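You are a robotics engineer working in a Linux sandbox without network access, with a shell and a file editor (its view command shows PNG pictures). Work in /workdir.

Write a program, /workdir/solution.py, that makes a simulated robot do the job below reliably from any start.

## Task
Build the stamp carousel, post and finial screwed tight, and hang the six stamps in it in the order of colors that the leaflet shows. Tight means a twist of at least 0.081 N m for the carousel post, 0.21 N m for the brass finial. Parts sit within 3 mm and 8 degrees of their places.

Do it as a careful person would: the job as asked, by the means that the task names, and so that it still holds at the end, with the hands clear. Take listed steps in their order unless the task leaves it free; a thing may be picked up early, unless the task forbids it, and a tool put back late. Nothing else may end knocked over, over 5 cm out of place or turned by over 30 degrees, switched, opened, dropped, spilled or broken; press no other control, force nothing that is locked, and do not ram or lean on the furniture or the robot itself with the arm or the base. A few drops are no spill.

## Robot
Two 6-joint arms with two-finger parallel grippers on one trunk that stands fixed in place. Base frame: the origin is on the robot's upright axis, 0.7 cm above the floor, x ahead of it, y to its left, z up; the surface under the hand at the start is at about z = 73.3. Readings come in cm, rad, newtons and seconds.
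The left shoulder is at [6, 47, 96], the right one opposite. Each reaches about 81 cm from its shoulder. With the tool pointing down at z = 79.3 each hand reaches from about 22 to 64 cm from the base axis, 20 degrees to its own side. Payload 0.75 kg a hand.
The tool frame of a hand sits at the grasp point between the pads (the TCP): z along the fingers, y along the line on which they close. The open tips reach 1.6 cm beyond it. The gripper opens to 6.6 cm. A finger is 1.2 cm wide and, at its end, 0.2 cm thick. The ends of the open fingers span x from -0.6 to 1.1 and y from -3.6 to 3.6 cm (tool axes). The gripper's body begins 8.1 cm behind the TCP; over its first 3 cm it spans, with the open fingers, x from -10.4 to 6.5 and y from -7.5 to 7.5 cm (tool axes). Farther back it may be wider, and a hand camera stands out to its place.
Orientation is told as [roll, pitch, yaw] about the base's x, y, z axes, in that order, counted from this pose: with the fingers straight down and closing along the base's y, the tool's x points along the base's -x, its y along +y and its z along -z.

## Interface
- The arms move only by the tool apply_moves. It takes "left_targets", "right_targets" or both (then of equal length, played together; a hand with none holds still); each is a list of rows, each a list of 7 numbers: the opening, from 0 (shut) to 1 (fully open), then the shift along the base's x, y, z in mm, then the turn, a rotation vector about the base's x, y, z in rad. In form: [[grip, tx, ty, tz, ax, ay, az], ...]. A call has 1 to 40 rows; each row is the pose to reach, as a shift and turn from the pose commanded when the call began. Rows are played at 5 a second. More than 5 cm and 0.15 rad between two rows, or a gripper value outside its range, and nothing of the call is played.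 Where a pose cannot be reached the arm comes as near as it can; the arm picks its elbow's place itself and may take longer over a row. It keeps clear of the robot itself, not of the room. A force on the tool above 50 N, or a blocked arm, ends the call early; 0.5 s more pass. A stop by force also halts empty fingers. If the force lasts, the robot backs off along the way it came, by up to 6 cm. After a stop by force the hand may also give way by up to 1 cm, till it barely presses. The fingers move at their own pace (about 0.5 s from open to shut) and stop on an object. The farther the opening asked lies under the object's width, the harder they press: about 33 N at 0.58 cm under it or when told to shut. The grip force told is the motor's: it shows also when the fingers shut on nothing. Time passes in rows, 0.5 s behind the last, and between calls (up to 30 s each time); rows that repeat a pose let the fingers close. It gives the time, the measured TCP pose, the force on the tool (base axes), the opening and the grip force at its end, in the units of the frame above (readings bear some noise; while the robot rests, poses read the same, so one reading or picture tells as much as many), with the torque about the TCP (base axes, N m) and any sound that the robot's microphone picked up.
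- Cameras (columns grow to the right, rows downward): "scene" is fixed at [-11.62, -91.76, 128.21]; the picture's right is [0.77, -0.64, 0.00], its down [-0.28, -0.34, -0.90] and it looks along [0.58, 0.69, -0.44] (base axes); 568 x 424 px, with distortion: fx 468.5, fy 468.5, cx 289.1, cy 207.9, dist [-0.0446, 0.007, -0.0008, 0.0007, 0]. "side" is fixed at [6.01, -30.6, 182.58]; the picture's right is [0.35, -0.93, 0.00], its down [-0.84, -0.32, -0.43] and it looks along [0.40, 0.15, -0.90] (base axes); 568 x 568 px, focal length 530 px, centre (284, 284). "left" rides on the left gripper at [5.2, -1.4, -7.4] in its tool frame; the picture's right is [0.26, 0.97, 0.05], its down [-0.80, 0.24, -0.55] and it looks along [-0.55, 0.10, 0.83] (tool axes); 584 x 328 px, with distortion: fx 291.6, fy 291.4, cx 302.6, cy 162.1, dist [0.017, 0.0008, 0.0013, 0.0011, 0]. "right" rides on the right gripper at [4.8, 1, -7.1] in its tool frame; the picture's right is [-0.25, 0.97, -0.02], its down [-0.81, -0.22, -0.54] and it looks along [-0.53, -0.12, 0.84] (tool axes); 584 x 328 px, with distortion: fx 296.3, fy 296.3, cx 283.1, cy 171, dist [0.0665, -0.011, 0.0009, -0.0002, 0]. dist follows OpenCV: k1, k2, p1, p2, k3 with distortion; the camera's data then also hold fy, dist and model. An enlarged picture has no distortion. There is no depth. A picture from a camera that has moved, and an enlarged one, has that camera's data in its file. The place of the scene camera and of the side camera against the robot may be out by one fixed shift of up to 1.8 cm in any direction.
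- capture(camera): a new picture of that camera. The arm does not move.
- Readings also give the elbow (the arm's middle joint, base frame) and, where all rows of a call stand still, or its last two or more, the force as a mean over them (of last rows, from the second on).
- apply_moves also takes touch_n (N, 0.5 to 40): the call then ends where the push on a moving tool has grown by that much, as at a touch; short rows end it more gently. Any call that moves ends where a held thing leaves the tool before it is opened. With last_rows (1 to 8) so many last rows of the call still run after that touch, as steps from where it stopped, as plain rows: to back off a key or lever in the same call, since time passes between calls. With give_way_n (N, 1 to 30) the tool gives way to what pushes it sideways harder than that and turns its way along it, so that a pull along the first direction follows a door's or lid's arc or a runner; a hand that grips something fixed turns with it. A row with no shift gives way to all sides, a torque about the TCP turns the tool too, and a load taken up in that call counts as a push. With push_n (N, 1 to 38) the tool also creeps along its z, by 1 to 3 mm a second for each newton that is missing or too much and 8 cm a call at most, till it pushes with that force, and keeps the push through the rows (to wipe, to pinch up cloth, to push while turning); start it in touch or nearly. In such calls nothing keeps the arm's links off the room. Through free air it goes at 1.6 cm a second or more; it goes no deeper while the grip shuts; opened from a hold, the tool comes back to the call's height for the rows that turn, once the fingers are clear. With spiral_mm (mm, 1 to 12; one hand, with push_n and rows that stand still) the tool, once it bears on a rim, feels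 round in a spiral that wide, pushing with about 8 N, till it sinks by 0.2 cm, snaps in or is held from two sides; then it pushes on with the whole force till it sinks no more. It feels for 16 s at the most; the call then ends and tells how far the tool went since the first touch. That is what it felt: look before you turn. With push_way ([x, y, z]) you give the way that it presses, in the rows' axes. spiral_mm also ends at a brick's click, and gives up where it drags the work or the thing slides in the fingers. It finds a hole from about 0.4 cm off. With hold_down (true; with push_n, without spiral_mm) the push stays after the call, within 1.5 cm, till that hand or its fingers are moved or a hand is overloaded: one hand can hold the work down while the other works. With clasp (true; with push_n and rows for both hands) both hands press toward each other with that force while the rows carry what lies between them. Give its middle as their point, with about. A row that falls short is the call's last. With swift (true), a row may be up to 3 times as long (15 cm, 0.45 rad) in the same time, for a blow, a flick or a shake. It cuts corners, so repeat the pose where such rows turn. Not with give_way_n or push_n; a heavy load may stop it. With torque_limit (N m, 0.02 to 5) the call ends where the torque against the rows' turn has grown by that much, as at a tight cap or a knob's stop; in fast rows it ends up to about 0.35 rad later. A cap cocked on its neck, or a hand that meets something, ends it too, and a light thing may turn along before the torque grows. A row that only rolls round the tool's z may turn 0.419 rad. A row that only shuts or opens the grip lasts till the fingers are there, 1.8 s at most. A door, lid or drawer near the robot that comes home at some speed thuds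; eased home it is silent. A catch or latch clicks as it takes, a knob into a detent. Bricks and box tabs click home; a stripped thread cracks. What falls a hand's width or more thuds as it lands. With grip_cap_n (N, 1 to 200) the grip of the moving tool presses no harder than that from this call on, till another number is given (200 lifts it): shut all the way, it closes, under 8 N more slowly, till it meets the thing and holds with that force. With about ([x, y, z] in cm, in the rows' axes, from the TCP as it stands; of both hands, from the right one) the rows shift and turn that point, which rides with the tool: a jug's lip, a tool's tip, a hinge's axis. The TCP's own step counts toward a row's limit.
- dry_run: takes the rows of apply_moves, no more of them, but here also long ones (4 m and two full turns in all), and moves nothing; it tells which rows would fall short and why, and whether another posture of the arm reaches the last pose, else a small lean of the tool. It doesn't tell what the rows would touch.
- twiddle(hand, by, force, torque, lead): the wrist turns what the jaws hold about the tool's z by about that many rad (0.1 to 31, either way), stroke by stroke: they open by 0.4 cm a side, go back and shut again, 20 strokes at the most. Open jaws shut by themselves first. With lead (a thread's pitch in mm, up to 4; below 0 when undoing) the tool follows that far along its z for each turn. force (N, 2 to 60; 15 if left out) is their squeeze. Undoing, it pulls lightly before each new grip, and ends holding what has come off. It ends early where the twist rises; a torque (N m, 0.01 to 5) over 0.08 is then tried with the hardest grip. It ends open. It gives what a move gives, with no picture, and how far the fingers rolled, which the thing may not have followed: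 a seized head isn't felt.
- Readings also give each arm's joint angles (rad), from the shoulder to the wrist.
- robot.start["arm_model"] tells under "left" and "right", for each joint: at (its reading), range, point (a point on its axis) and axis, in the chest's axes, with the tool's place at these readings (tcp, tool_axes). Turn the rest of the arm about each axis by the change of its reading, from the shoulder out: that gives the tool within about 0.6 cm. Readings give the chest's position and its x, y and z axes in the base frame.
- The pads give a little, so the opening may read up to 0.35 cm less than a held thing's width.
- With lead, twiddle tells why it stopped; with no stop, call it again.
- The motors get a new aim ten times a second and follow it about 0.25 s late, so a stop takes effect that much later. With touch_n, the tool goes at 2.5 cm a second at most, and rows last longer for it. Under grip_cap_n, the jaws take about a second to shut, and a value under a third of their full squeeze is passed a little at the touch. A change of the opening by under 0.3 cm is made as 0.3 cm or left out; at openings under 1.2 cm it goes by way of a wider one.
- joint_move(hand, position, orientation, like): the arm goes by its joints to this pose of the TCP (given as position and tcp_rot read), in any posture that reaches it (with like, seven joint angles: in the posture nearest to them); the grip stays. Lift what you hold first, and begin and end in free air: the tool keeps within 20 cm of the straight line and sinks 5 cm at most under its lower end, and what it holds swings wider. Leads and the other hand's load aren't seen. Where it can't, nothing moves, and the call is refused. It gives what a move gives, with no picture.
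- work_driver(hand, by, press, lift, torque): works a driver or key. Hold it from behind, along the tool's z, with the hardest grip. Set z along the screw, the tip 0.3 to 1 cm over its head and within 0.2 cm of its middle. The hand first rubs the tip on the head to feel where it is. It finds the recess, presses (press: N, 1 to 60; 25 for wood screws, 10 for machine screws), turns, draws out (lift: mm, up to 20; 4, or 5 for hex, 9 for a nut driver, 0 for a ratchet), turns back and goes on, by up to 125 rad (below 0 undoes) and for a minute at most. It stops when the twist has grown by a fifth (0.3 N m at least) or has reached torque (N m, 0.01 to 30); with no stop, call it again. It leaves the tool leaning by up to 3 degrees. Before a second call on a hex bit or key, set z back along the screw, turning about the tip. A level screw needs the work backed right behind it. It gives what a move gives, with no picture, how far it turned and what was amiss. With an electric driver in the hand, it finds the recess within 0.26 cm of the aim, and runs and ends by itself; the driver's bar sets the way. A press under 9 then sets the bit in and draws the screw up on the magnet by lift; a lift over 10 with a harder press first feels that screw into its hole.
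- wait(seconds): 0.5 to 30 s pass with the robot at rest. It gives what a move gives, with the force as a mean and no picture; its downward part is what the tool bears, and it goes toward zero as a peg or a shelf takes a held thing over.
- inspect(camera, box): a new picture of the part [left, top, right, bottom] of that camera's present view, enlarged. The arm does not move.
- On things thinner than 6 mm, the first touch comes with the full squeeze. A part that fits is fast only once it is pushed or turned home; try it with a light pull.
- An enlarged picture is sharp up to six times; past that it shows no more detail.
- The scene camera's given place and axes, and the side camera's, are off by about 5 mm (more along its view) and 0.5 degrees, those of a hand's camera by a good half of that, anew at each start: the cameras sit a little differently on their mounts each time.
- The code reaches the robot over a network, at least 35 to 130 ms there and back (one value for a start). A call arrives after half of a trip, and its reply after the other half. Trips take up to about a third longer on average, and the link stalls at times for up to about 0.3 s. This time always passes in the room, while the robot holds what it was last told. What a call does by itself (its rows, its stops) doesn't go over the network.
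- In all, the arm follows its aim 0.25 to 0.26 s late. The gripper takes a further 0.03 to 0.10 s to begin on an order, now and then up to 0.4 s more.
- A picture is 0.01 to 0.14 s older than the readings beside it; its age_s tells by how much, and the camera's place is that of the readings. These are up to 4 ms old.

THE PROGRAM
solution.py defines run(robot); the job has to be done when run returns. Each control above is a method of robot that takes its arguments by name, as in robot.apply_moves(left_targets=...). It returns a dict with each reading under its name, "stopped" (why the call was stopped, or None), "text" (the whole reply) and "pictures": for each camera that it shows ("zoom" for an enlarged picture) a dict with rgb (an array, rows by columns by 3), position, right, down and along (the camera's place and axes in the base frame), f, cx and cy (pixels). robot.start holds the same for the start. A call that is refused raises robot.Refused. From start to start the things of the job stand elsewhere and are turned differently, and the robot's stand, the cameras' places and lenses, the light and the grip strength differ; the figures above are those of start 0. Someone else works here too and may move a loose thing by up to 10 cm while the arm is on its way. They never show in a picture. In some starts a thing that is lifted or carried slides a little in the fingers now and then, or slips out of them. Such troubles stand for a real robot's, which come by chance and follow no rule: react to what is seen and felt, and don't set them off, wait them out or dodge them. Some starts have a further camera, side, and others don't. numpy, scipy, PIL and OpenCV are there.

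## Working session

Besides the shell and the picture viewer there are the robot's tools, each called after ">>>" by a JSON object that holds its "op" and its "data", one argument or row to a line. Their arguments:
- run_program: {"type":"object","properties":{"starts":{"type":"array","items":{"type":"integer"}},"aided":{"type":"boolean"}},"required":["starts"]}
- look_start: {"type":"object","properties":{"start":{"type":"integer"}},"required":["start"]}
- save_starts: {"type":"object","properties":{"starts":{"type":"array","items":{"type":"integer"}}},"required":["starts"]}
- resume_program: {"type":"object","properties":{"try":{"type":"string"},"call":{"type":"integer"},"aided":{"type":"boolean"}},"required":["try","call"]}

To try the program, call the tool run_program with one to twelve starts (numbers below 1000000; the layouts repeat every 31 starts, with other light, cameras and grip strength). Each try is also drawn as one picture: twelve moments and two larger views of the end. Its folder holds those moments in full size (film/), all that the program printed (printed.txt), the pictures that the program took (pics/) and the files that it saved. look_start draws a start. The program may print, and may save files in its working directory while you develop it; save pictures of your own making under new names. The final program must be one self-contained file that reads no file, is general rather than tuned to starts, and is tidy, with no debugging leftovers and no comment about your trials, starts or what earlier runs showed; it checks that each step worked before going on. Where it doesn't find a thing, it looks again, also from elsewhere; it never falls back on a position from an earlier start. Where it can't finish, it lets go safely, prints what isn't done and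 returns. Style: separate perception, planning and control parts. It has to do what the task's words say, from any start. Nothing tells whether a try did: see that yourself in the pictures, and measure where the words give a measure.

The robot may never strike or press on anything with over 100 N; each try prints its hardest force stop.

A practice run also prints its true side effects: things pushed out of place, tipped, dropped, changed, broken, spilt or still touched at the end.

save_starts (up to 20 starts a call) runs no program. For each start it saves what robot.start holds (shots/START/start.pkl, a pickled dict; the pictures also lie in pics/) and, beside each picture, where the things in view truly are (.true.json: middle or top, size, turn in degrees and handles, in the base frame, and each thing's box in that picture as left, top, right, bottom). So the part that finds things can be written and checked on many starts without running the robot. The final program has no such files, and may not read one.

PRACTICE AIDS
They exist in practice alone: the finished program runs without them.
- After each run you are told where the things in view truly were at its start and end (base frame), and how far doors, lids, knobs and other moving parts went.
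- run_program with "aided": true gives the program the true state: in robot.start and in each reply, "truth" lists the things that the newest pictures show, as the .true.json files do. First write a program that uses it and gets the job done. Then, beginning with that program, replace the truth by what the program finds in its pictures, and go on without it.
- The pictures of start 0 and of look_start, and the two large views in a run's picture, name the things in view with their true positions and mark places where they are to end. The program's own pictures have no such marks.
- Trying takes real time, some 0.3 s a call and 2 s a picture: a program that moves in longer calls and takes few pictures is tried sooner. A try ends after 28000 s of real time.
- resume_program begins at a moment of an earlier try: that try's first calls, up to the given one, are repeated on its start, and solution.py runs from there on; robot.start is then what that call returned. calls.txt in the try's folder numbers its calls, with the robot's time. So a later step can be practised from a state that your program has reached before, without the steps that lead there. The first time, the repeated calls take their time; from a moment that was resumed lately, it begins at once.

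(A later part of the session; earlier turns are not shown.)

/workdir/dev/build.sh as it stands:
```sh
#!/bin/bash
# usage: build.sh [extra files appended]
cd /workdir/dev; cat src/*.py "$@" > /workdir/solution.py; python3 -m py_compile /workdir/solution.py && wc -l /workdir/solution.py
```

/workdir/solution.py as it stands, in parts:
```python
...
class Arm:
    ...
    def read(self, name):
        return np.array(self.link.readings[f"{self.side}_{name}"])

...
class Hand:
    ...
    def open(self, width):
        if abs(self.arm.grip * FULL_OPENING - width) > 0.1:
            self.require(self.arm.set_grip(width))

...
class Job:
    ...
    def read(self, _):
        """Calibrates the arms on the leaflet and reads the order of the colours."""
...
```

View /workdir/runs/052_start116/film.png

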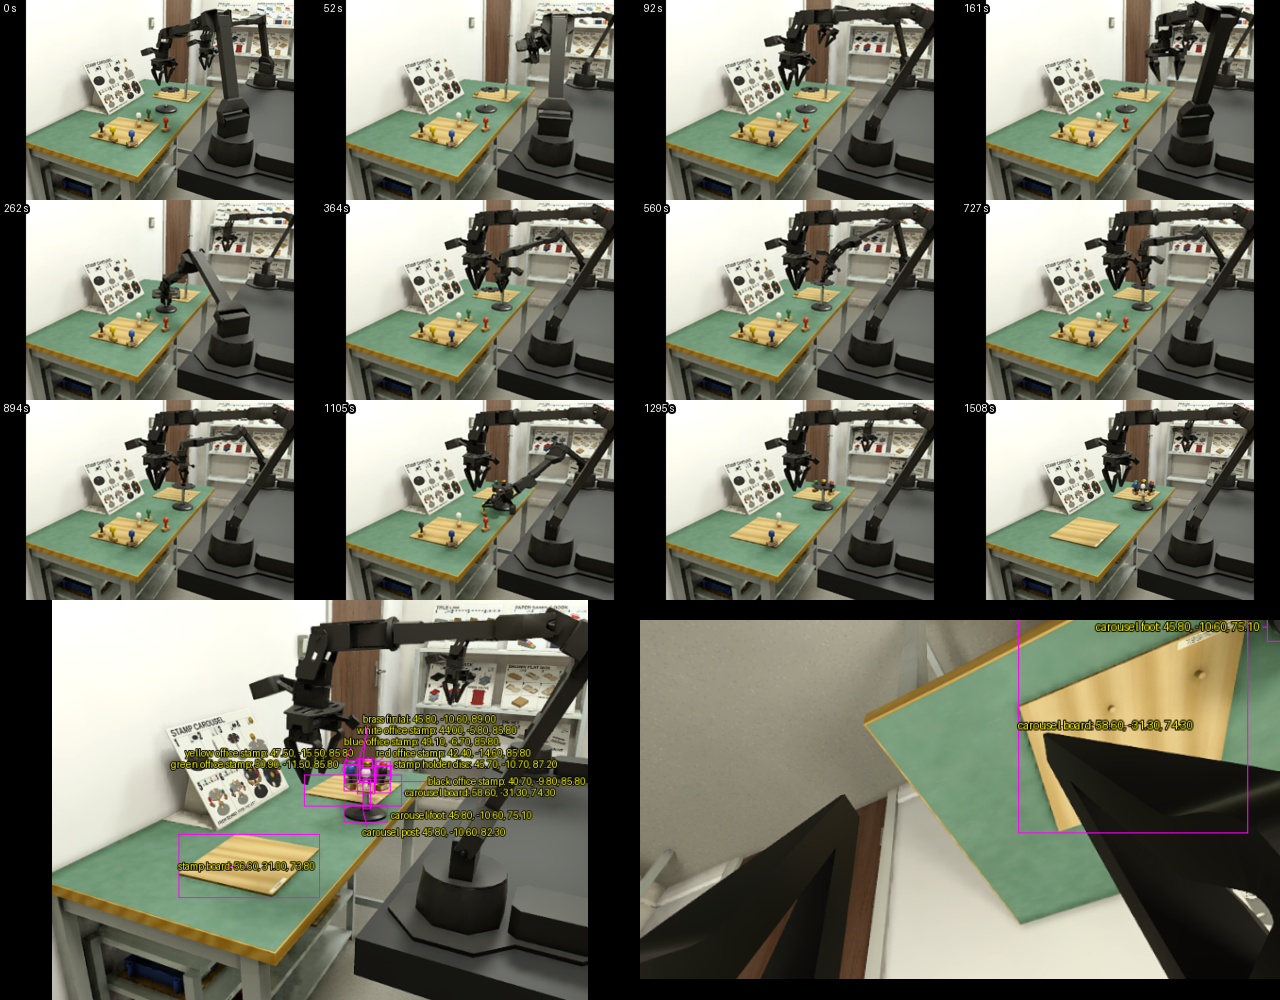

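```bash
cd /workdir/dev && ./build.sh && python3 - <<'E'
import ast,re,collections
src=open('/workdir/solution.py').read()
for i,l in enumerate(src.split('\n'),1):
    if len(l)>120: print('long',i,l)
t=ast.parse(src)
words=collections.Counter(re.findall(r'[A-Za-z_]\w*',src))
defs=set()
for n in ast.walk(t):
    if isinstance(n,(ast.FunctionDef,ast.ClassDef)): defs.add(n.name)
    elif isinstance(n,ast.Name) and isinstance(n.ctx,ast.Store): defs.add(n.id)
    elif isinstance(n,ast.Attribute) and isinstance(n.ctx,ast.Store): defs.add(n.attr)
    elif isinstance(n,ast.alias): defs.add(n.asname or n.name)
loads=collections.Counter()
for n in ast.walk(t):
    if isinstance(n,ast.Name) and isinstance(n.ctx,ast.Load): loads[n.id]+=1
    elif isinstance(n,ast.Attribute) and isinstance(n.ctx,ast.Load): loads[n.attr]+=1
print('unused',[d for d in defs if not loads[d]])
for f in ast.walk(t):
    if isinstance(f,ast.FunctionDef):
        L={n.id for n in ast.walk(f) if isinstance(n,ast.Name) and isinstance(n.ctx,ast.Load)}
        S={n.id for n in ast.walk(f) if isinstance(n,ast.Name) and isinstance(n.ctx,ast.Store)}|{a.arg for a in f.args.args}
        u=S-L-{'_','self'}
        if u: print(f.name,u)
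E
cat src/00_head.py src/10_geom.py src/15_shapes.py
```

```text
2610 /workdir/solution.py
long 902                     sums[tile] += np.column_stack([match, values[..., 2].sum(axis=0)]).reshape(self.TILE, -1, 2) / len(x)
long 2610     print("Not done: " + "; ".join(left_over) + "." if left_over else "The carousel is built and the stamps hang in it.")
unused ['__str__', 'wrap', 'misfit', '_', '__init__']
"""Builds the stamp carousel and hangs the six stamps in the leaflet's order of colours.

The file has five parts: geometry, perception, planning, control and the job itself.
Lengths are in cm, angles in rad, poses are 4 x 4 matrices in the base frame.
"""
import collections
import contextlib
import copy
import functools
import itertools

import cv2
import numpy as np
from scipy.ndimage import distance_transform_edt, rotate
from scipy.optimize import least_squares, linear_sum_assignment
from scipy.spatial import ConvexHull, cKDTree
from scipy.spatial.transform import Rotation

SIDES = ("left", "right")
OUTWARD = {"left": 1.0, "right": -1.0}
PARTS = ("foot", "post", "disc", "finial")
COLOURS = ("red", "yellow", "green", "blue", "white", "black")
UP = np.array([0.0, 0.0, 1.0])
FULL_OPENING = 6.6
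ALLOWED_SHIFT, ALLOWED_TURN = 0.3, np.radians(8)


class Trouble(Exception):
    """A step did not work out."""


class OutOfReach(Trouble):
    """No arm can take a thing to where it is wanted."""


class OutOfSight(Trouble):
    """An arm has no place from which its camera would see a thing."""


class Surprise(Trouble):
    """From near by, a thing is seen to lie otherwise than the plan has it."""


# ======================================================================================
# Geometry
# ======================================================================================

def norm(vector):
    return np.linalg.norm(vector, axis=-1)


def unit(vector):
    vector = np.asarray(vector, float)
    return vector / np.maximum(norm(vector), 1e-12)[..., None]


def wrap(angle, period=2 * np.pi):
    return (angle + period / 2) % period - period / 2


def heading(angle):
    """The level unit vector at this azimuth."""
    return np.array([np.cos(angle), np.sin(angle), 0.0])


def azimuth(vector):
    return np.arctan2(vector[1], vector[0])


def rotation(vector):
    return cv2.Rodrigues(np.asarray(vector, float))[0]


def rotation_vector(matrix):
    return Rotation.from_matrix(matrix[..., :3, :3]).as_rotvec()


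def make_pose(position=(0, 0, 0), axes=np.eye(3)):
    pose = np.eye(4)
    pose[:3, :3] = axes[:3, :3]
    pose[:3, 3] = position
    return pose


def inverse(pose):
    return make_pose(-pose[:3, 3] @ pose[:3, :3], pose[:3, :3].T)


def place(pose, points):
    """Points of the pose's own frame, in the frame that the pose is given in."""
    return np.asarray(points, float) @ pose[:3, :3].T + pose[:3, 3]


def shifted(pose, shift):
    return make_pose(pose[:3, 3] + shift, pose)


def turned(pose, vector, about=None):
    """The pose after a turn by a rotation vector about a point (its own origin if none)."""
    about = pose[:3, 3] if about is None else about
    turn = rotation(vector)
    return make_pose(about + turn @ (pose[:3, 3] - about), turn @ pose[:3, :3])


def turn_onto(direction, goal):
    """The rotation vector of the least turn that lays one direction on another."""
    cross = np.cross(direction, goal)
    return unit(cross) * np.arctan2(norm(cross), np.dot(direction, goal))


def lean(pose, direction=UP):
    """The angle between a pose's z axis and a direction."""
    return np.arccos(np.clip(pose[:3, 2] @ direction, -1, 1))


def upright(position, yaw=0.0):
    return make_pose(position, rotation(UP * yaw))


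def tool_axes(yaw, tilt=0.0, roll=0.0):
    """Tool axes: fingers down, then raised by tilt toward the azimuth yaw, then rolled about themselves."""
    return rotation(UP * yaw) @ rotation([0, np.pi - tilt, 0]) @ rotation(UP * roll)


def between(start, goal, shares):
    """Poses on the straight way from start to goal."""
    shares = np.asarray(shares, float)[:, None]
    poses = np.tile(np.eye(4), (len(shares), 1, 1))
    turn = rotation_vector(goal[:3, :3] @ start[:3, :3].T)
    poses[:, :3, :3] = Rotation.from_rotvec(shares * turn).as_matrix() @ start[:3, :3]
    poses[:, :3, 3] = start[:3, 3] + shares * (goal[:3, 3] - start[:3, 3])
    return poses


def axis_turns(axis, angles):
    """Rotation matrices about the y (1) or z (2) axis for an array of angles."""
    angles = np.asarray(angles, float)
    i, j = (axis + 1) % 3, (axis + 2) % 3
    matrices = np.zeros(angles.shape + (3, 3))
    matrices[..., axis, axis] = 1
    matrices[..., i, i] = matrices[..., j, j] = np.cos(angles)
    matrices[..., j, i] = np.sin(angles)
    matrices[..., i, j] = -matrices[..., j, i]
    return matrices


class Kinematics:
    """One arm: waist, shoulder, elbow and a roll-pitch-roll wrist. Works on arrays of postures, too."""

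    JOINTS = [0, 1, 3, 4, 5, 6]

    def __init__(self, model, chest):
        points = np.array(model["point"]) + chest
        self.limits = np.array(model["range"])[self.JOINTS]
        self.mirror = np.sign(model["axis"][0][2])
        self.shoulder = points[1]
        upper = points[3] - points[1]
        self.upper_arm = norm(upper)
        self.crook = np.arctan2(upper @ heading(self.mirror * model["at"][0]), upper[2]) - model["at"][1]
        self.forearm = norm(points[5] - points[3])
        self.hand = norm(np.array(model["tcp"]) + chest - points[5])

    def _forearm_axes(self, q):
        return axis_turns(2, self.mirror * q[..., 0]) @ axis_turns(1, q[..., 1] + q[..., 2])

    def elbow_and_wrist(self, q):
        upper = axis_turns(2, self.mirror * q[..., 0]) @ axis_turns(1, q[..., 1] + self.crook)
        elbow = self.shoulder + self.upper_arm * upper[..., 2]
        return elbow, elbow + self.forearm * self._forearm_axes(q)[..., 2]

    def forward(self, q):
        q = np.asarray(q, float)
        pose = np.zeros(q.shape[:-1] + (4, 4))
        pose[..., :3, :3] = (self._forearm_axes(q) @ axis_turns(2, self.mirror * q[..., 3])
                             @ axis_turns(1, q[..., 4]) @ axis_turns(2, self.mirror * q[..., 5]))
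        pose[..., :3, 3] = self.elbow_and_wrist(q)[1] + self.hand * pose[..., :3, 2]
        pose[..., 3, 3] = 1
        return pose

    def solve(self, pose):
        """Joint angles for a tool pose, with the elbow up and the wrist bent its usual way."""
        wrist = pose[..., :3, 3] - self.hand * pose[..., :3, 2] - self.shoulder
        a, b, reach = self.upper_arm, self.forearm, norm(wrist)
        bend = np.arccos(np.clip((reach ** 2 - a * a - b * b) / (2 * a * b), -1, 1))
        q = np.zeros(pose.shape[:-2] + (6,))
        q[..., 0] = self.mirror * np.arctan2(wrist[..., 1], wrist[..., 0])
        q[..., 1] = np.arccos(wrist[..., 2] / reach) - np.arctan2(b * np.sin(bend), a + b * np.cos(bend)) - self.crook
        q[..., 2] = bend + self.crook
        rest = np.swapaxes(self._forearm_axes(q), -1, -2) @ pose[..., :3, :3]
        q[..., 3] = self.mirror * np.arctan2(rest[..., 1, 2], rest[..., 0, 2])
        q[..., 4] = np.arccos(np.clip(rest[..., 2, 2], -1, 1))
        q[..., 5] = self.mirror * np.arctan2(rest[..., 2, 1], -rest[..., 2, 0])
        return q

    def slack(self, q):
        """How far a posture is from the joints' ends and from a straight elbow or wrist; negative if too near."""
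        room = np.minimum(q - self.limits[:, 0], self.limits[:, 1] - q).min(axis=-1)
        return np.min([room - 0.12, q[..., 2] - self.crook - 0.42, q[..., 4] - 0.25], axis=0)

    def jacobian(self, q, point):
        """Shift of a point of the tool's frame, and turn of the tool, for a small turn of each joint."""
        here, moved = self.forward(q), self.forward(q + 1e-5 * np.eye(6))
        shift = moved[:, :3, :3] @ point + moved[:, :3, 3] - place(here, point)
        return np.hstack([shift, rotation_vector(moved[:, :3, :3] @ here[:3, :3].T)]).T / 1e-5


# ======================================================================================
# Geometry: the shapes of the parts and of the hand
# ======================================================================================

class Solid:
    """A union of convex pieces, each given by its corners."""

    def __init__(self, pieces):
        planes = [np.unique(ConvexHull(piece).equations.round(4), axis=0) for piece in pieces]
        self.corners = np.vstack(pieces)
        self.planes = np.vstack(planes)
        self.firsts = np.cumsum([0] + [len(own) for own in planes[:-1]])

    def _heights(self, points):
        return points @ self.planes[:, :3].T + self.planes[:, 3]

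    def distance(self, points):
        """A lower bound of each point's distance from the solid; negative inside."""
        return np.maximum.reduceat(self._heights(points), self.firsts, axis=-1).min(axis=-1)

    def hides(self, eye, points, margin):
        """Whether the solid, grown by the margin, lies between the eye and each point."""
        here, there = self._heights(points) - margin, self._heights(eye) - margin
        crossing = here / np.where(here == there, 1.0, here - there)
        enters = np.where(here > 0, np.where(there < 0, crossing, 2.0), 0.0)
        leaves = np.where((here <= 0) & (there > 0), crossing, 1.0)
        return (np.maximum.reduceat(enters, self.firsts, axis=-1)
                < np.minimum.reduceat(leaves, self.firsts, axis=-1)).any(axis=-1)


def box(xs, ys, zs):
    return np.array(list(itertools.product(xs, ys, zs)), float)


@functools.lru_cache(maxsize=None)
def hand_solid(opening):
    """The gripper in its tool frame."""
    sections = [(1.62, -0.15, 0.9, 0.0, 0.2), (-3.1, -2.2, 2.05, 0.5, 2.6),
                (-4.5, -2.85, 2.95, 0.65, 2.85), (-7.2, -2.1, 2.1, 0.8, 2.85)]
    fingers = [np.vstack([box((x0, x1), side * (opening / 2 + np.array([y0, y1])), [z])
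                          for z, x0, x1, y0, y1 in run])
               for side in (-1, 1) for run in (sections[:2], sections[1:])]
    wrist = np.vstack([box((-4.7, 4.7), (-2, 2), (-21, -12.5)), box((-2, 2), (-4.7, 4.7), (-21, -12.5))])
    return Solid(fingers + [box((-1.9, 1.9), (-7.6, 7.6), (-9.7, -7.2)), box((-4, 2.5), (-3, 3), (-13, -8.4)),
                            box((-10.8, -4), (-2.5, 2.5), (-13.8, -9.4)), wrist])


HAND_CAMERA = Solid([box((2, 6.7), (-2.6, 2.6), (-9.4, -6.8))])


def circle(count):
    angles = np.arange(count) * 2 * np.pi / count
    return np.column_stack([np.cos(angles), np.sin(angles)])


def loft(outline, profile):
    """Rings of points: an outline, scaled and raised by each (factor, height) of the profile."""
    return np.array([[(factor * x, factor * y, z) for x, y in outline] for factor, z in profile])


def lathe(*profile):
    return loft(circle(72 if max(radius for radius, _ in profile) > 3 else 36), profile)


def slab(length, width, low, high):
    return loft(np.array([(1, 1), (-1, 1), (-1, -1), (1, -1)]) * [length / 2, width / 2], [(1, low), (1, high)])


class Shape:
    """A part at its usual size, about its z axis with its underside at z = 0. `faint` pieces show few edges."""

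    def __init__(self, *plain, faint=()):
        lofts, edges = [*plain, *faint], []
        for rings in lofts:
            onward = np.roll(rings, -1, axis=1)
            walls = unit(np.cross((onward - rings)[:-1], np.diff(rings, axis=0)))
            cap = np.tile(UP, (1, rings.shape[1], 1))
            faces = np.vstack([-cap, walls, cap])
            edges += [np.stack([rings, onward, faces[:-1], faces[1:]], axis=2),
                      np.stack([rings[:-1], rings[1:], np.roll(walls, 1, axis=1), walls], axis=2)]
        self.starts, self.ends, *self.faces = np.vstack([own.reshape(-1, 4, 3) for own in edges]).swapaxes(0, 1)
        self.plain = np.arange(len(self.starts)) < sum(own[..., 0, 0].size for own in edges[:2 * len(plain)])
        self.sharp = np.sum(self.faces[0] * self.faces[1], axis=1) < 0.5
        coarse = [rings[:, ::3 if rings.shape[1] > 4 else 1] for rings in lofts if len(rings) > 1]
        self.solid = Solid([rings.reshape(-1, 3) for rings in coarse])
        self.height = self.starts[:, 2].max()
        self.radius = norm(self.starts[:, :2]).max()
        dense = np.vstack([self.starts + share * (self.ends - self.starts) for share in np.linspace(0, 1, 16)])
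        self.skin = dense[np.unique(np.round(dense / 0.7), axis=0, return_index=True)[1]]

    def edges_seen(self, eye):
        """The starts and ends of the edges that face the eye, and which of them are on the outline."""
        one, other = (np.sum((eye - self.starts) * faces, axis=1) > 0 for faces in self.faces)
        seen = (one != other) | (one & self.sharp)
        return self.starts[seen], self.ends[seen], ((one != other) & self.plain)[seen]


BOARD_THICKNESS = 0.6
SEAT_RADIUS, DISC_RADIUS, PLATE_TOP, HUB_TOP = 5.2, 6.8, 0.4, 1.6
BOSS_TOP, POST_SHOULDER, BLOCK_TOP, KNOB_UNDERSIDE, KNOB_MIDDLE = 2.3, 10.5, 1.68, 4.3, 5.4


def disc_outline():
    half = [(SEAT_RADIUS + 0.76 * np.cos(a), 0.76 * np.sin(a)) for a in np.radians([167, 141, 115, 89, 52])]
    half += [(6.2, 0.6)] + [DISC_RADIUS * heading(a)[:2] for a in np.radians([8, 14, 20, 27])]
    sector = np.vstack([np.array(half[::-1]) * [1, -1], half])
    return np.vstack([sector @ rotation(UP * k * np.pi / 3)[:2, :2].T for k in range(6)])


KNOB = lathe((1.1, KNOB_UNDERSIDE), (1.25, 4.6), (1.25, 5.75), (0.97, 6.4), (0.48, 6.7))
SHAPES = {
    "foot": Shape(lathe((6.25, 0), (6.2, 0.75), (5.0, 1.3), (1.5, 1.6)), lathe((1.38, 1.6), (1.2, BOSS_TOP)),
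                  lathe((0.4, BOSS_TOP), (0.4, 2.9), (0.29, 3.1))),
    "post": Shape(lathe((0.9, 0), (0.9, POST_SHOULDER - 0.08), (0.82, POST_SHOULDER)),
                  lathe((0.4, POST_SHOULDER), (0.4, 12.6), (0.29, 12.8)), lathe((0.42, 0))),
    "disc": Shape(loft(disc_outline(), [(1, 0), (1, PLATE_TOP)]), lathe((1.3, PLATE_TOP), (1.3, HUB_TOP)),
                  lathe((0.43, HUB_TOP)), lathe((0.43, 0))),
    "finial": Shape(lathe((0.9, 0), (0.9, 0.3)), lathe((1.38, 0.3), (1.38, 1.45), (1.12, 1.75), (0.2, 2.0)),
                    lathe((1.38, 1.45)), lathe((0.42, 0))),
    "stamp": Shape(slab(4.36, 1.96, 0.32, BLOCK_TOP), lathe((0.5, 2.2), (0.5, KNOB_UNDERSIDE)), KNOB,
                   faint=[slab(4.2, 1.8, 0, 0.3), slab(3.9, 2.0, 0.45, 1.55), lathe((0.8, 1.7), (0.5, 2.2))]),
    "knob": Shape(KNOB),
    "leaflet": Shape(loft([(-15, 0), (-5.3, -16.7), (15, 0)], [(1, z) for z in np.linspace(0, 42, 22)])),
}


class Thing:
    """A shape with a name, a size and a pose."""

    def __init__(self, name, scale=1.0, pose=None):
        self.name, self.scale, self.pose = name, scale, pose
        self.kind = "stamp" if name in COLOURS else name
        self.shape = SHAPES[self.kind]

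    def __str__(self):
        return f"the {self.name} stamp" if self.kind == "stamp" else f"the {self.name}"

    def at(self, pose):
        return Thing(self.name, self.scale, pose)

    def points(self, own):
        return place(self.pose, np.asarray(own) * self.scale)

    def own(self, points):
        return place(inverse(self.pose), points) / self.scale

    def level(self, height):
        """The point of its axis at this height of the shape."""
        return self.points(UP * height)

    @property
    def middle(self):
        return self.level(self.shape.height / 2)

    @property
    def skin(self):
        return self.points(self.shape.skin)

    @property
    def reach(self):
        return self.scale * np.hypot(self.shape.radius, self.shape.height / 2)

    def hides(self, eye, points, margin):
        return self.shape.solid.hides(self.own(eye), self.own(points), margin)

    def depth_in(self, other):
        axis = np.linspace(self.level(0), self.level(self.shape.height), 13)
        return -other.shape.solid.distance(other.own(np.vstack([self.skin, axis]))).min()

    def overlaps(self, other):
        return max(self.depth_in(other), other.depth_in(self)) > 0.55
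```

```bash
cd /workdir/dev && cat src/20_views.py src/25_fit.py src/30_leaflet.py
```

```text
# ======================================================================================
# Perception: pictures and self-calibration
# ======================================================================================

class ArmErrors:
    """What separates an arm's readings from the truth: the joints' zeros and the camera's seat."""

    SPREAD = np.r_[np.radians([0.4, 0.4, 0.4, 2.0, 1.5, 4.0]), 0.2, 0.2, 0.5, np.radians([0.25, 0.25, 0.25])]

    def __init__(self, kinematics):
        self.kinematics = kinematics
        self.values = np.zeros(12)

    @property
    def joints(self):
        return self.values[:6]

    @property
    def seat(self):
        return make_pose(self.values[6:9], rotation(self.values[9:]))


class View:
    """A picture of a hand's camera, freed of distortion, with the pose that it was taken from."""

    TONES = (20 * np.sqrt(np.arange(256) + 12.0)).astype(np.float32)

    def __init__(self, picture, errors, motors, mount, opening):
        self.focal = np.array([picture["f"], picture.get("fy", picture["f"])])
        self.centre = np.array([picture["cx"], picture["cy"]]) - 0.5
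        self.size = np.array(picture["rgb"].shape[1::-1])
        matrix = np.array([[self.focal[0], 0, self.centre[0]], [0, self.focal[1], self.centre[1]], [0, 0, 1]])
        source = cv2.initUndistortRectifyMap(matrix, np.array(picture.get("dist", np.zeros(5)), float), None,
                                             matrix, tuple(self.size), cv2.CV_32FC2)[0]
        self.rgb = cv2.remap(np.asarray(picture["rgb"], np.uint8), source, None, cv2.INTER_CUBIC,
                             borderMode=cv2.BORDER_REPLICATE)
        self.errors, self.motors, self.mount, self.opening = errors, motors, mount, opening
        self.carried = []
        self.given = inverse(errors.kinematics.forward(motors)) @ stated_pose(picture)
        self.update()

    def update(self):
        """Works the camera's and the tool's true poses out from the arm's errors as now known."""
        camera = self.errors.kinematics.forward(self.motors + self.errors.joints) @ self.given
        self.tool = camera @ inverse(self.mount)
        self.pose = camera @ self.errors.seat
        self.eye = self.pose[:3, 3]

    def imagined(self, tool, opening):
        """The same camera, with what the hand carries, at another pose of the tool and opening of the fingers."""
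        view, motion = copy.copy(self), tool @ inverse(self.tool)
        view.tool, view.pose, view.eye, view.opening = tool, motion @ self.pose, place(motion, self.eye), opening
        view.carried = [thing.at(motion @ thing.pose) for thing in self.carried]
        return view

    def project(self, points):
        local = (points - self.eye) @ self.pose[:3, :3]
        return local[..., :2] / np.maximum(local[..., 2:], 0.2) * self.focal + self.centre

    def rays(self, pixels):
        flat = (pixels - self.centre) / self.focal
        return unit(flat @ self.pose[:3, :2].T + self.pose[:3, 2])

    def on_plane(self, pixels, point, normal=UP):
        rays = self.rays(pixels)
        return self.eye + rays * ((point - self.eye) @ normal / (rays @ normal))[..., None]

    def shows(self, point, margin=0.0):
        """Whether a point is inside the picture's frame, by a margin in cm."""
        depth, pixel = (point - self.eye) @ self.pose[:3, 2], self.project(point)
        return depth > 2 and min(*pixel, *(self.size - pixel)) > margin * self.focal[0] / depth

    def softened(self, pixels):
        """The picture with its dark tones spread out, blurred to suit steps of so many pixels."""
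        return cv2.GaussianBlur(cv2.LUT(self.rgb, self.TONES), (0, 0), max(0.7, 0.5 * pixels))


def stated_pose(picture):
    axes = np.column_stack([picture["right"], picture["down"], picture["along"]])
    return make_pose(picture["position"], Rotation.from_matrix(axes).as_matrix())


def sample(image, pixels, how=cv2.INTER_LINEAR):
    """Image values at an array of pixel positions; zero outside."""
    grid = np.asarray(pixels, np.float32)
    values = cv2.remap(image, grid.reshape(grid.shape[0], -1, 2), None, how)
    return values.reshape(grid.shape[:-1] + image.shape[2:])


def peak_offset(before, peak, after):
    """Where a parabola through three neighbouring values has its top."""
    return np.clip(0.5 * (before - after) / np.minimum(before - 2 * peak + after, -1e-9), -0.5, 0.5)


class Sheet:
    """A plane with a pixel grid on it, seen from the front: x to the right, y upward, z toward the viewer."""

    def __init__(self, point, normal, size, pixels_per_cm):
        right = unit(np.cross(UP, normal))
        self.pose = make_pose(point, np.column_stack([right, np.cross(unit(normal), right), unit(normal)]))
        self.density = pixels_per_cm
        self.size = (np.array(size) * pixels_per_cm).astype(int)

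    def points(self, pixels):
        flat = (np.asarray(pixels) - self.size / 2) / self.density * [1, -1]
        return flat @ self.pose[:3, :2].T + self.pose[:3, 3]

    def grid(self):
        return self.points(np.dstack(np.meshgrid(np.arange(self.size[0]), np.arange(self.size[1]))))


class Calibration:
    """Finds both arms' errors, and the leaflet's plane, from many pictures of the leaflet's print."""

    def __init__(self, views, errors):
        self.views, self.errors = views, errors
        self.grey = [cv2.cvtColor(view.rgb, cv2.COLOR_RGB2GRAY) for view in views]
        self.point = self.normal = self.marks = None
        self.misfit = np.inf

    def solve(self):
        tracks = self._matched_features()
        self._first_plane(*tracks)
        self._adjust(*tracks, noise=5.0)
        self._adjust(*tracks, noise=0.6)
        for _ in range(2):
            self._adjust(*self._matched_patches(), noise=0.3)
        return self

    def _matched_features(self):
        """Tracks (view, track number, pixel) of features that two pictures show on one plane."""
        sift, matcher = cv2.SIFT_create(600), cv2.BFMatcher()
        features = [sift.detectAndCompute(grey, None) for grey in self.grey]
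        rows = []
        for i, j in itertools.combinations(range(len(self.views)), 2):
            if min(len(features[i][0]), len(features[j][0])) < 20:
                continue
            pairs = matcher.knnMatch(features[i][1], features[j][1], 2)
            matches = [best for best, second in pairs if best.distance < 0.75 * second.distance]
            if len(matches) < 20:
                continue
            here = np.array([features[i][0][match.queryIdx].pt for match in matches])
            there = np.array([features[j][0][match.trainIdx].pt for match in matches])
            good = np.flatnonzero(cv2.findHomography(here, there, cv2.RANSAC, 1.5)[1])
            if len(good) >= 18:
                for k in good[::len(good) // 16]:
                    rows += [(i, len(rows) // 2, *here[k]), (j, len(rows) // 2, *there[k])]
        if len(rows) < 15 * len(self.views):
            raise Trouble("the leaflet is not in the pictures")
        rows = np.array(rows)
        return rows[:, 0].astype(int), rows[:, 1].astype(int), rows[:, 2:]

    def _first_plane(self, view_numbers, _, pixels):
        eyes = np.array([self.views[i].eye for i in view_numbers])
        rays = np.array([self.views[i].rays(pixel) for i, pixel in zip(view_numbers, pixels)])
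        cross = np.cross(rays[::2], rays[1::2])
        wide = norm(cross) >= np.median(norm(cross))
        depth = np.sum(np.cross(eyes[1::2] - eyes[::2], rays[1::2]) * cross, axis=1)[wide] / norm(cross[wide]) ** 2
        self.point = np.median(eyes[::2][wide] + depth[:, None] * rays[::2][wide], axis=0)
        self.normal = unit(eyes.mean(axis=0) - self.point)

    def _matched_patches(self):
        """Finer tracks: the pictures are laid on the plane and patches of their median are sought in each."""
        sheet = Sheet(self.point, self.normal, (56, 42), 10)
        grid = sheet.grid()
        flats = [sample(grey, view.project(grid)) for grey, view in zip(self.grey, self.views)]
        model = np.percentile(flats, 60, axis=0).astype(np.uint8)
        rows = []
        for track, (x, y) in enumerate(cv2.goodFeaturesToTrack(model, 200, 0.04, 9, blockSize=5)[:, 0].astype(int)):
            if min(x, y, *(sheet.size - [x, y])) < 14:
                continue
            for i, flat in enumerate(flats):
                match = cv2.matchTemplate(flat[y - 12:y + 13, x - 12:x + 13], model[y - 8:y + 9, x - 8:x + 9],
                                          cv2.TM_CCOEFF_NORMED)
                _, best, _, (u, v) = cv2.minMaxLoc(match)
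                if best > 0.9 and 0 < u < 8 and 0 < v < 8:
                    spot = (x + u - 4 + peak_offset(*match[v, u - 1:u + 2]),
                            y + v - 4 + peak_offset(*match[v - 1:v + 2, u]))
                    rows.append((i, track, *self.views[i].project(sheet.points(spot))))
        if len(rows) < 300:
            raise Trouble("the pictures of the leaflet do not agree")
        rows = np.array(rows)
        return rows[:, 0].astype(int), np.unique(rows[:, 1], return_inverse=True)[1], rows[:, 2:]

    def _adjust(self, view_numbers, tracks, pixels, noise):
        """Bundle adjustment: all rays of a track are to meet the plane in one point."""
        frame = Sheet(self.point, self.normal, (1, 1), 1).pose
        members = [view_numbers == i for i in range(len(self.views))]
        spread = np.r_[np.tile(ArmErrors.SPREAD, len(self.errors)), 1.0, 1.0, 20.0]

        def misfits(values):
            for errors, own in zip(self.errors, values[:-3].reshape(-1, 12)):
                errors.values = own
            self.normal = unit(frame[:3, :3] @ [values[-3], values[-2], 1.0])
            self.point = place(frame, [0, 0, values[-1]])
            hits, off = np.empty((len(tracks), 3)), np.empty((len(tracks), 2))
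            for view, own in zip(self.views, members):
                view.update()
                hits[own] = view.on_plane(pixels[own], self.point, self.normal)
            self.marks = np.column_stack([np.bincount(tracks, x) for x in hits.T]) / np.bincount(tracks)[:, None]
            for view, own in zip(self.views, members):
                off[own] = view.project(self.marks[tracks[own]]) - pixels[own]
            self.misfit = np.median(norm(off))
            off = off.ravel() / noise
            return np.r_[0.4 * np.sign(off) * np.sqrt(np.log1p(off ** 2)), values / spread]

        first = np.r_[np.concatenate([errors.values for errors in self.errors]), 0.0, 0.0, 0.0]
        misfits(least_squares(misfits, first, method="lm", x_scale=spread, max_nfev=450, ftol=1e-4).x)
        self.point = np.median(self.marks, axis=0)
        self.point -= self.normal * ((self.point - self.marks[0]) @ self.normal)


# ======================================================================================
# Perception: fitting a shape to the edges in pictures
# ======================================================================================

def in_sight(view, points, others):
    """Which points the picture shows, clear of its border, the fingers and other things."""
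    pixels = view.project(points)
    clear = ((pixels > 4) & (pixels < view.size - 5)).all(axis=1)
    to_tool = inverse(view.tool)
    hand = hand_solid(round(view.opening, 1))
    clear[clear] = ~hand.hides(place(to_tool, view.eye), place(to_tool, points[clear]), 0.12)
    for other in [*others, *view.carried]:
        if np.any(norm(np.cross(unit(points - view.eye), other.middle - view.eye)) < other.reach + 0.5):
            clear[clear] = ~other.hides(view.eye, points[clear], 0.08)
    return clear


def edge_points(view, thing, count):
    """Points spread over the edges that a thing shows, the edges' way in the picture, and which are on its outline."""
    starts, ends, outline = thing.shape.edges_seen(thing.own(view.eye))
    starts, ends = thing.points(starts), thing.points(ends)
    spans = view.project(ends) - view.project(starts)
    way = np.r_[0, np.cumsum(norm(unit(ends - view.eye) - unit(starts - view.eye)))]
    stations = np.interp((np.arange(count) + 0.5) / count * way[-1], way, np.arange(len(way)))
    edge = stations.astype(int)
    points = starts[edge] + (stations - edge)[:, None] * (ends - starts)[edge]
    bare = ~thing.hides(view.eye, points, -0.04)
    return points[bare], unit(spans[edge[bare]]), outline[edge[bare]]


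def share_in_sight(view, thing, others):
    """How much of a thing's outline a picture shows."""
    starts, ends, outline = thing.shape.edges_seen(thing.own(view.eye))
    clear = in_sight(view, thing.points((starts + ends)[outline] / 2), others)
    return np.average(clear, weights=norm(ends - starts)[outline])


class EdgeProbes:
    """Short lines across a thing's expected edges in one picture, and the edges that they meet."""

    HALF = 22

    def __init__(self, view, thing, others, count):
        points, along, outline = edge_points(view, thing, count)
        keep = in_sight(view, points, others)
        self.share = keep.sum() / max(len(keep), 1)
        if self.share < 0.25:
            points, along, outline = edge_points(view, thing, 3 * count)
            keep = in_sight(view, points, others)
        self.view, self.points, self.along, self.outline = view, points[keep], along[keep], outline[keep]
        self.across = self.along[:, ::-1] * [1, -1]
        self.pixels = view.project(self.points)
        self.density = view.focal[0] / norm(thing.middle - view.eye)
        slopes = np.column_stack([np.sum((view.project(self.points + 0.01 * axis) - self.pixels) * self.across, axis=1)
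                                  for axis in np.eye(3)]) / 0.01
        lever = self.points - thing.pose[:3, 3]
        self.jacobian = np.column_stack([slopes, np.cross(lever, slopes), np.sum(lever * slopes, axis=1)])
        self.step = self.strength = self.fine = None

    def feel(self, reach):
        """Looks for edges up to `reach` pixels to either side."""
        self.step = max(reach / self.HALF, 0.7)
        offsets = np.arange(-self.HALF - 2, self.HALF + 3) * self.step
        lines = self.pixels[:, None] + offsets[:, None] * self.across[:, None]
        image = self.view.softened(self.step)
        sideways = max(self.step, 1.5) * self.along[:, None]
        before, middle, after = (sample(image, lines + k * sideways) for k in (-1, 0, 1))
        mean = (before + middle + after) / 3
        rise = norm(mean[:, 2:] - mean[:, :-2])
        slant = norm(after - before)[:, 2:-2] * self.step / max(self.step, 1.5)
        low, top, high = rise[:, :-2], rise[:, 1:-1], rise[:, 2:]
        contrast = np.maximum(top - 1.5 * slant, 0) * (top > low) * (top >= high)
        self.strength = (contrast ** 2 / (contrast ** 2 + 7.0 ** 2)
                         * (0.6 + 0.4 * top / np.maximum(top.max(axis=1, keepdims=True), 1e-6))).astype(np.float32)
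        self.fine = (np.arange(-self.HALF, self.HALF + 1) + peak_offset(low, top, high)) * self.step


class Fit:
    """A thing's pose (and size) fitted to pictures.

    `spread` tells how far the guess may be out: three shifts and three turns in `axes`, and the size.
    `quality` is the share of the outline in sight that lies on edges, `seen` how many whole outlines are in sight.
    `gone` tells that the newest picture should show the thing there and does not.
    """

    VIEW_ERROR = 0.05
    SHARES = (1.0, 0.4, 0.12, 0.04)     # of the spread, over which one round after the other searches

    def __init__(self, guess, views, spread, others=(), axes=np.eye(3), count=160):
        self.thing, self.views, self.others, self.count = guess.at(guess.pose), views, others, count
        self.basis = np.eye(7)
        self.basis[:3, :3] = self.basis[3:6, 3:6] = axes[:3, :3]
        self.basis *= spread
        self.moved = np.zeros(7)
        self.quality, self.seen, self.gone = 0.0, 0.0, False

    @property
    def evidence(self):
        return self.quality * self.seen / (self.seen + 0.4)

    @property
    def convincing(self):
        return self.quality > 0.25 and self.seen > 0.02 and not self.gone

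    def solve(self, shares=SHARES):
        dice = np.random.default_rng(0)
        for share in shares:
            probes = [EdgeProbes(view, self.thing, self.others, self.count) for view in self.views
                      if any(view.shows(point, -self.thing.reach / 2) for point in self.thing.skin[::25])]
            probes = [own for own in probes if len(own.points) >= 8]
            if not probes:
                self.quality = self.seen = 0.0
                break
            self._improve(probes, share, dice)
        return self

    def _improve(self, probes, share, dice):
        blocks = []
        for k, own in enumerate(probes):
            block = np.zeros((len(own.points), 7 + 2 * len(probes)))
            block[:, :7] = own.jacobian @ self.basis
            block[:, 7 + 2 * k:9 + 2 * k] = own.across * own.density * self.VIEW_ERROR * (len(probes) > 1)
            own.feel(2.2 * share * np.percentile(norm(block[:, :7]), 80) + 0.1 * own.density)
            blocks.append(block)
        jacobian = np.vstack(blocks)
        strength, fine = np.vstack([own.strength for own in probes]), np.vstack([own.fine for own in probes])
        steps = np.concatenate([np.full(len(own.points), own.step) for own in probes])
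        blur = np.concatenate([np.full(len(own.points), max(0.7 * own.step, 0.015 * own.density)) for own in probes])
        outline = np.concatenate([own.outline for own in probes])
        weights = np.where(outline, 0.25, 0.12)
        prior = np.r_[self.moved, np.zeros(2 * len(probes))]
        change = np.zeros(len(prior))
        change[:7] = self._search(jacobian[:, :7] / steps[:, None], strength * weights[:, None], share, dice)
        for width in (3.0, 2.4, 1.9, 1.5, 1.2, 1.0):
            off = fine - (jacobian @ change)[:, None]
            pull = strength * np.exp(-0.5 * (off / (width * blur[:, None])) ** 2)
            trust = weights / (pull.sum(axis=1) + 0.15) / (width * blur) ** 2
            change += np.linalg.solve((jacobian.T * trust * pull.sum(axis=1)) @ jacobian + np.eye(len(prior)),
                                      jacobian.T @ (trust * np.sum(pull * off, axis=1)) - prior - change)
        hits = np.max(strength * (abs(off) < 2 * blur[:, None]), axis=1)
        self.quality = np.sum(hits * outline) / max(outline.sum(), 1)
        self.seen, newest = sum(own.share for own in probes), probes[-1]
        self.gone = newest.share > 0.15 and hits[-len(newest.outline):] @ newest.outline < 0.2 * newest.outline.sum()
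        self.moved += change[:7]
        step = self.basis @ change[:7]
        self.thing.pose = shifted(turned(self.thing.pose, step[3:6]), step[:3])
        self.thing.scale *= 1 + step[6]

    def _search(self, jacobian, strength, share, dice):
        """The change that lays most probes on edges, by ever narrower random search."""
        best, rows = np.zeros((1, 7)), np.arange(len(strength)) * strength.shape[1]
        for size, width in ((1.0, 2.5), (0.4, 1.6), (0.15, 1.1)):
            gain = np.minimum(cv2.GaussianBlur(strength, (13, 1), width) * 2.5 * width, strength.max(axis=1)[:, None])
            gain[:, [0, -1]] = 0
            tries = np.vstack([best, best[dice.integers(len(best), size=300)] + dice.normal(0, size * share, (300, 7))])
            columns = np.clip(tries @ jacobian.T + EdgeProbes.HALF + 0.5, 0, 2 * EdgeProbes.HALF).astype(int)
            scores = 2 * gain.ravel()[rows + columns].sum(axis=1) - 0.5 * np.sum((tries + self.moved) ** 2, axis=1)
            best = tries[np.argsort(-scores)[:6]]
        return best[0]


def freedom(level=0.0, height=0.0, tilt=0.0, yaw=0.0, size=0.0):
    """The spread of a fit."""
    return np.array([level, level, height, tilt, tilt, yaw, size])


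def straightened(thing):
    return thing.at(turned(thing.pose, turn_onto(thing.pose[:3, 2], UP), thing.middle))


def look_alikes(thing):
    """Other poses in which the thing has much the same outline, and how much more they are free to turn."""
    if thing.kind == "disc":
        return [(turned(thing.pose, yaw * thing.pose[:3, 2]), freedom(yaw=0.05)) for yaw in (-0.4, -0.2, 0.2, 0.4)]
    if thing.kind == "finial":
        turns = [thing.pose[:3, :3] @ heading(k * np.pi / 4) * 0.5 for k in range(8)]
        return [(turned(thing.pose, turn, thing.middle), freedom(tilt=0.15)) for turn in turns]
    return []


def refit(guess, views, spread, others, axes=np.eye(3), mishaps=()):
    """A fit near the guess; or, if clearly better, one of a look-alike, a wider search or a pose after a mishap."""
    def fit_from(pose, spread, shares=Fit.SHARES):
        return Fit(guess.at(pose), views, spread, others, axes).solve(shares)

    def winner(rivals, margin):
        rival = max([fit, *rivals], key=lambda own: own.evidence)
        return rival if rival.quality > max(fit.quality + margin, 0.4) and rival.seen > 0.15 else fit

    fit = fit_from(guess.pose, spread)
    if fit.quality < 0.6:
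        fit = winner([fit_from(guess.pose, 3 * spread, (*Fit.SHARES, 0.015))]
                     + [fit_from(pose, spread) for pose in mishaps], 0.12)
    if fit.quality < 0.8 and spread[3:6].any():
        fit = winner([fit_from(pose, spread + more) for pose, more in look_alikes(fit.thing)],
                     0.12 if len(views) > 1 else 0.17)
    return fit


# ======================================================================================
# Perception: the leaflet
# ======================================================================================

USUAL_COLOURS = {"red": (180, 55, 50), "yellow": (220, 190, 70), "green": (60, 125, 80), "blue": (55, 85, 160),
                 "white": (230, 230, 225), "black": (48, 48, 52)}


def laid_flat(view, grid, others=()):
    """A picture's colours on a grid of points, and where on the grid they are in sight."""
    coarse = grid[1::3, 1::3]
    clear = in_sight(view, coarse.reshape(-1, 3), others).reshape(coarse.shape[:2]).astype(np.uint8)
    clear = cv2.resize(cv2.erode(clear, np.ones((3, 3))), grid.shape[1::-1]) > 0
    return sample(view.rgb, view.project(grid)).astype(np.float32), clear


def masked_median(images, masks):
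    """The median, cell by cell, of those images whose mask is set; zero where none is."""
    ranked = np.sort(np.where(masks[..., None], images, np.inf), axis=0)
    median = np.take_along_axis(ranked, (masks.sum(axis=0) // 2)[None, ..., None], axis=0)[0]
    return np.where(np.isfinite(median), median, 0).astype(np.float32)


def peaks(scores, spacing, count):
    """The rows and columns of the highest local maxima."""
    tops = np.argwhere(scores == cv2.dilate(scores, np.ones((2 * spacing + 1,) * 2)))
    return tops[np.argsort(-scores[tuple(tops.T)])[:count]]


def dark_rounds(image, inner, outer):
    """How much darker than all round at the outer radius an image is within the inner one, in every direction."""
    light = cv2.GaussianBlur(np.log(image.max(axis=2) + 10), (0, 0), inner / 8)

    def ring(radius):
        return np.array([cv2.warpAffine(light, np.column_stack([np.eye(2), radius * way]), light.shape[::-1],
                                        borderMode=cv2.BORDER_REPLICATE) for way in circle(24)])

    return np.percentile(ring(outer) - np.maximum(ring(inner), ring(inner / 2)), 35, axis=0).astype(np.float32)


def name_colours(colours):
    """Gives each of six measured colours another name."""
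    misfits = norm(colours[:, None] - [USUAL_COLOURS[name] for name in COLOURS]) ** 2
    return [COLOURS[k] for k in linear_sum_assignment(misfits)[1]]


def read_leaflet(calibration):
    """The colours in the order of the steps, clockwise in the last panel's view from above, and the leaflet's body."""
    sheet = Sheet(calibration.point, calibration.normal, (64, 44), 8)
    flats = [laid_flat(view, sheet.grid()) for view in calibration.views]
    image = masked_median(*map(np.array, zip(*flats)))
    scores = dark_rounds(image, 4.0 * sheet.density, 5.2 * sheet.density)
    rounds = [(column, row) for row, column in peaks(scores, 20, 4) if scores[row, column] > 0.4]
    smooth = cv2.GaussianBlur(image, (0, 0), 1.5)
    for middle in sorted(rounds, reverse=True):
        paper = np.median(sample(smooth, middle + 5.0 * sheet.density * circle(24)), axis=0)
        knobs = sample(smooth, middle + 3.5 * sheet.density * np.roll(circle(6), 2, axis=0)) * 255 / (paper + 1)
        order = name_colours(knobs)
        if norm(knobs - [USUAL_COLOURS[name] for name in order]).max() < 80:
            right, upward, normal = sheet.pose[:3, :3].T
            corner = sheet.points(middle) - 36.1 * right + 8.1 * upward
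            return order, Thing("leaflet", 1.0, make_pose(corner, np.c_[upward, normal, right]))
    raise Trouble("the leaflet's order of colours cannot be read")
```

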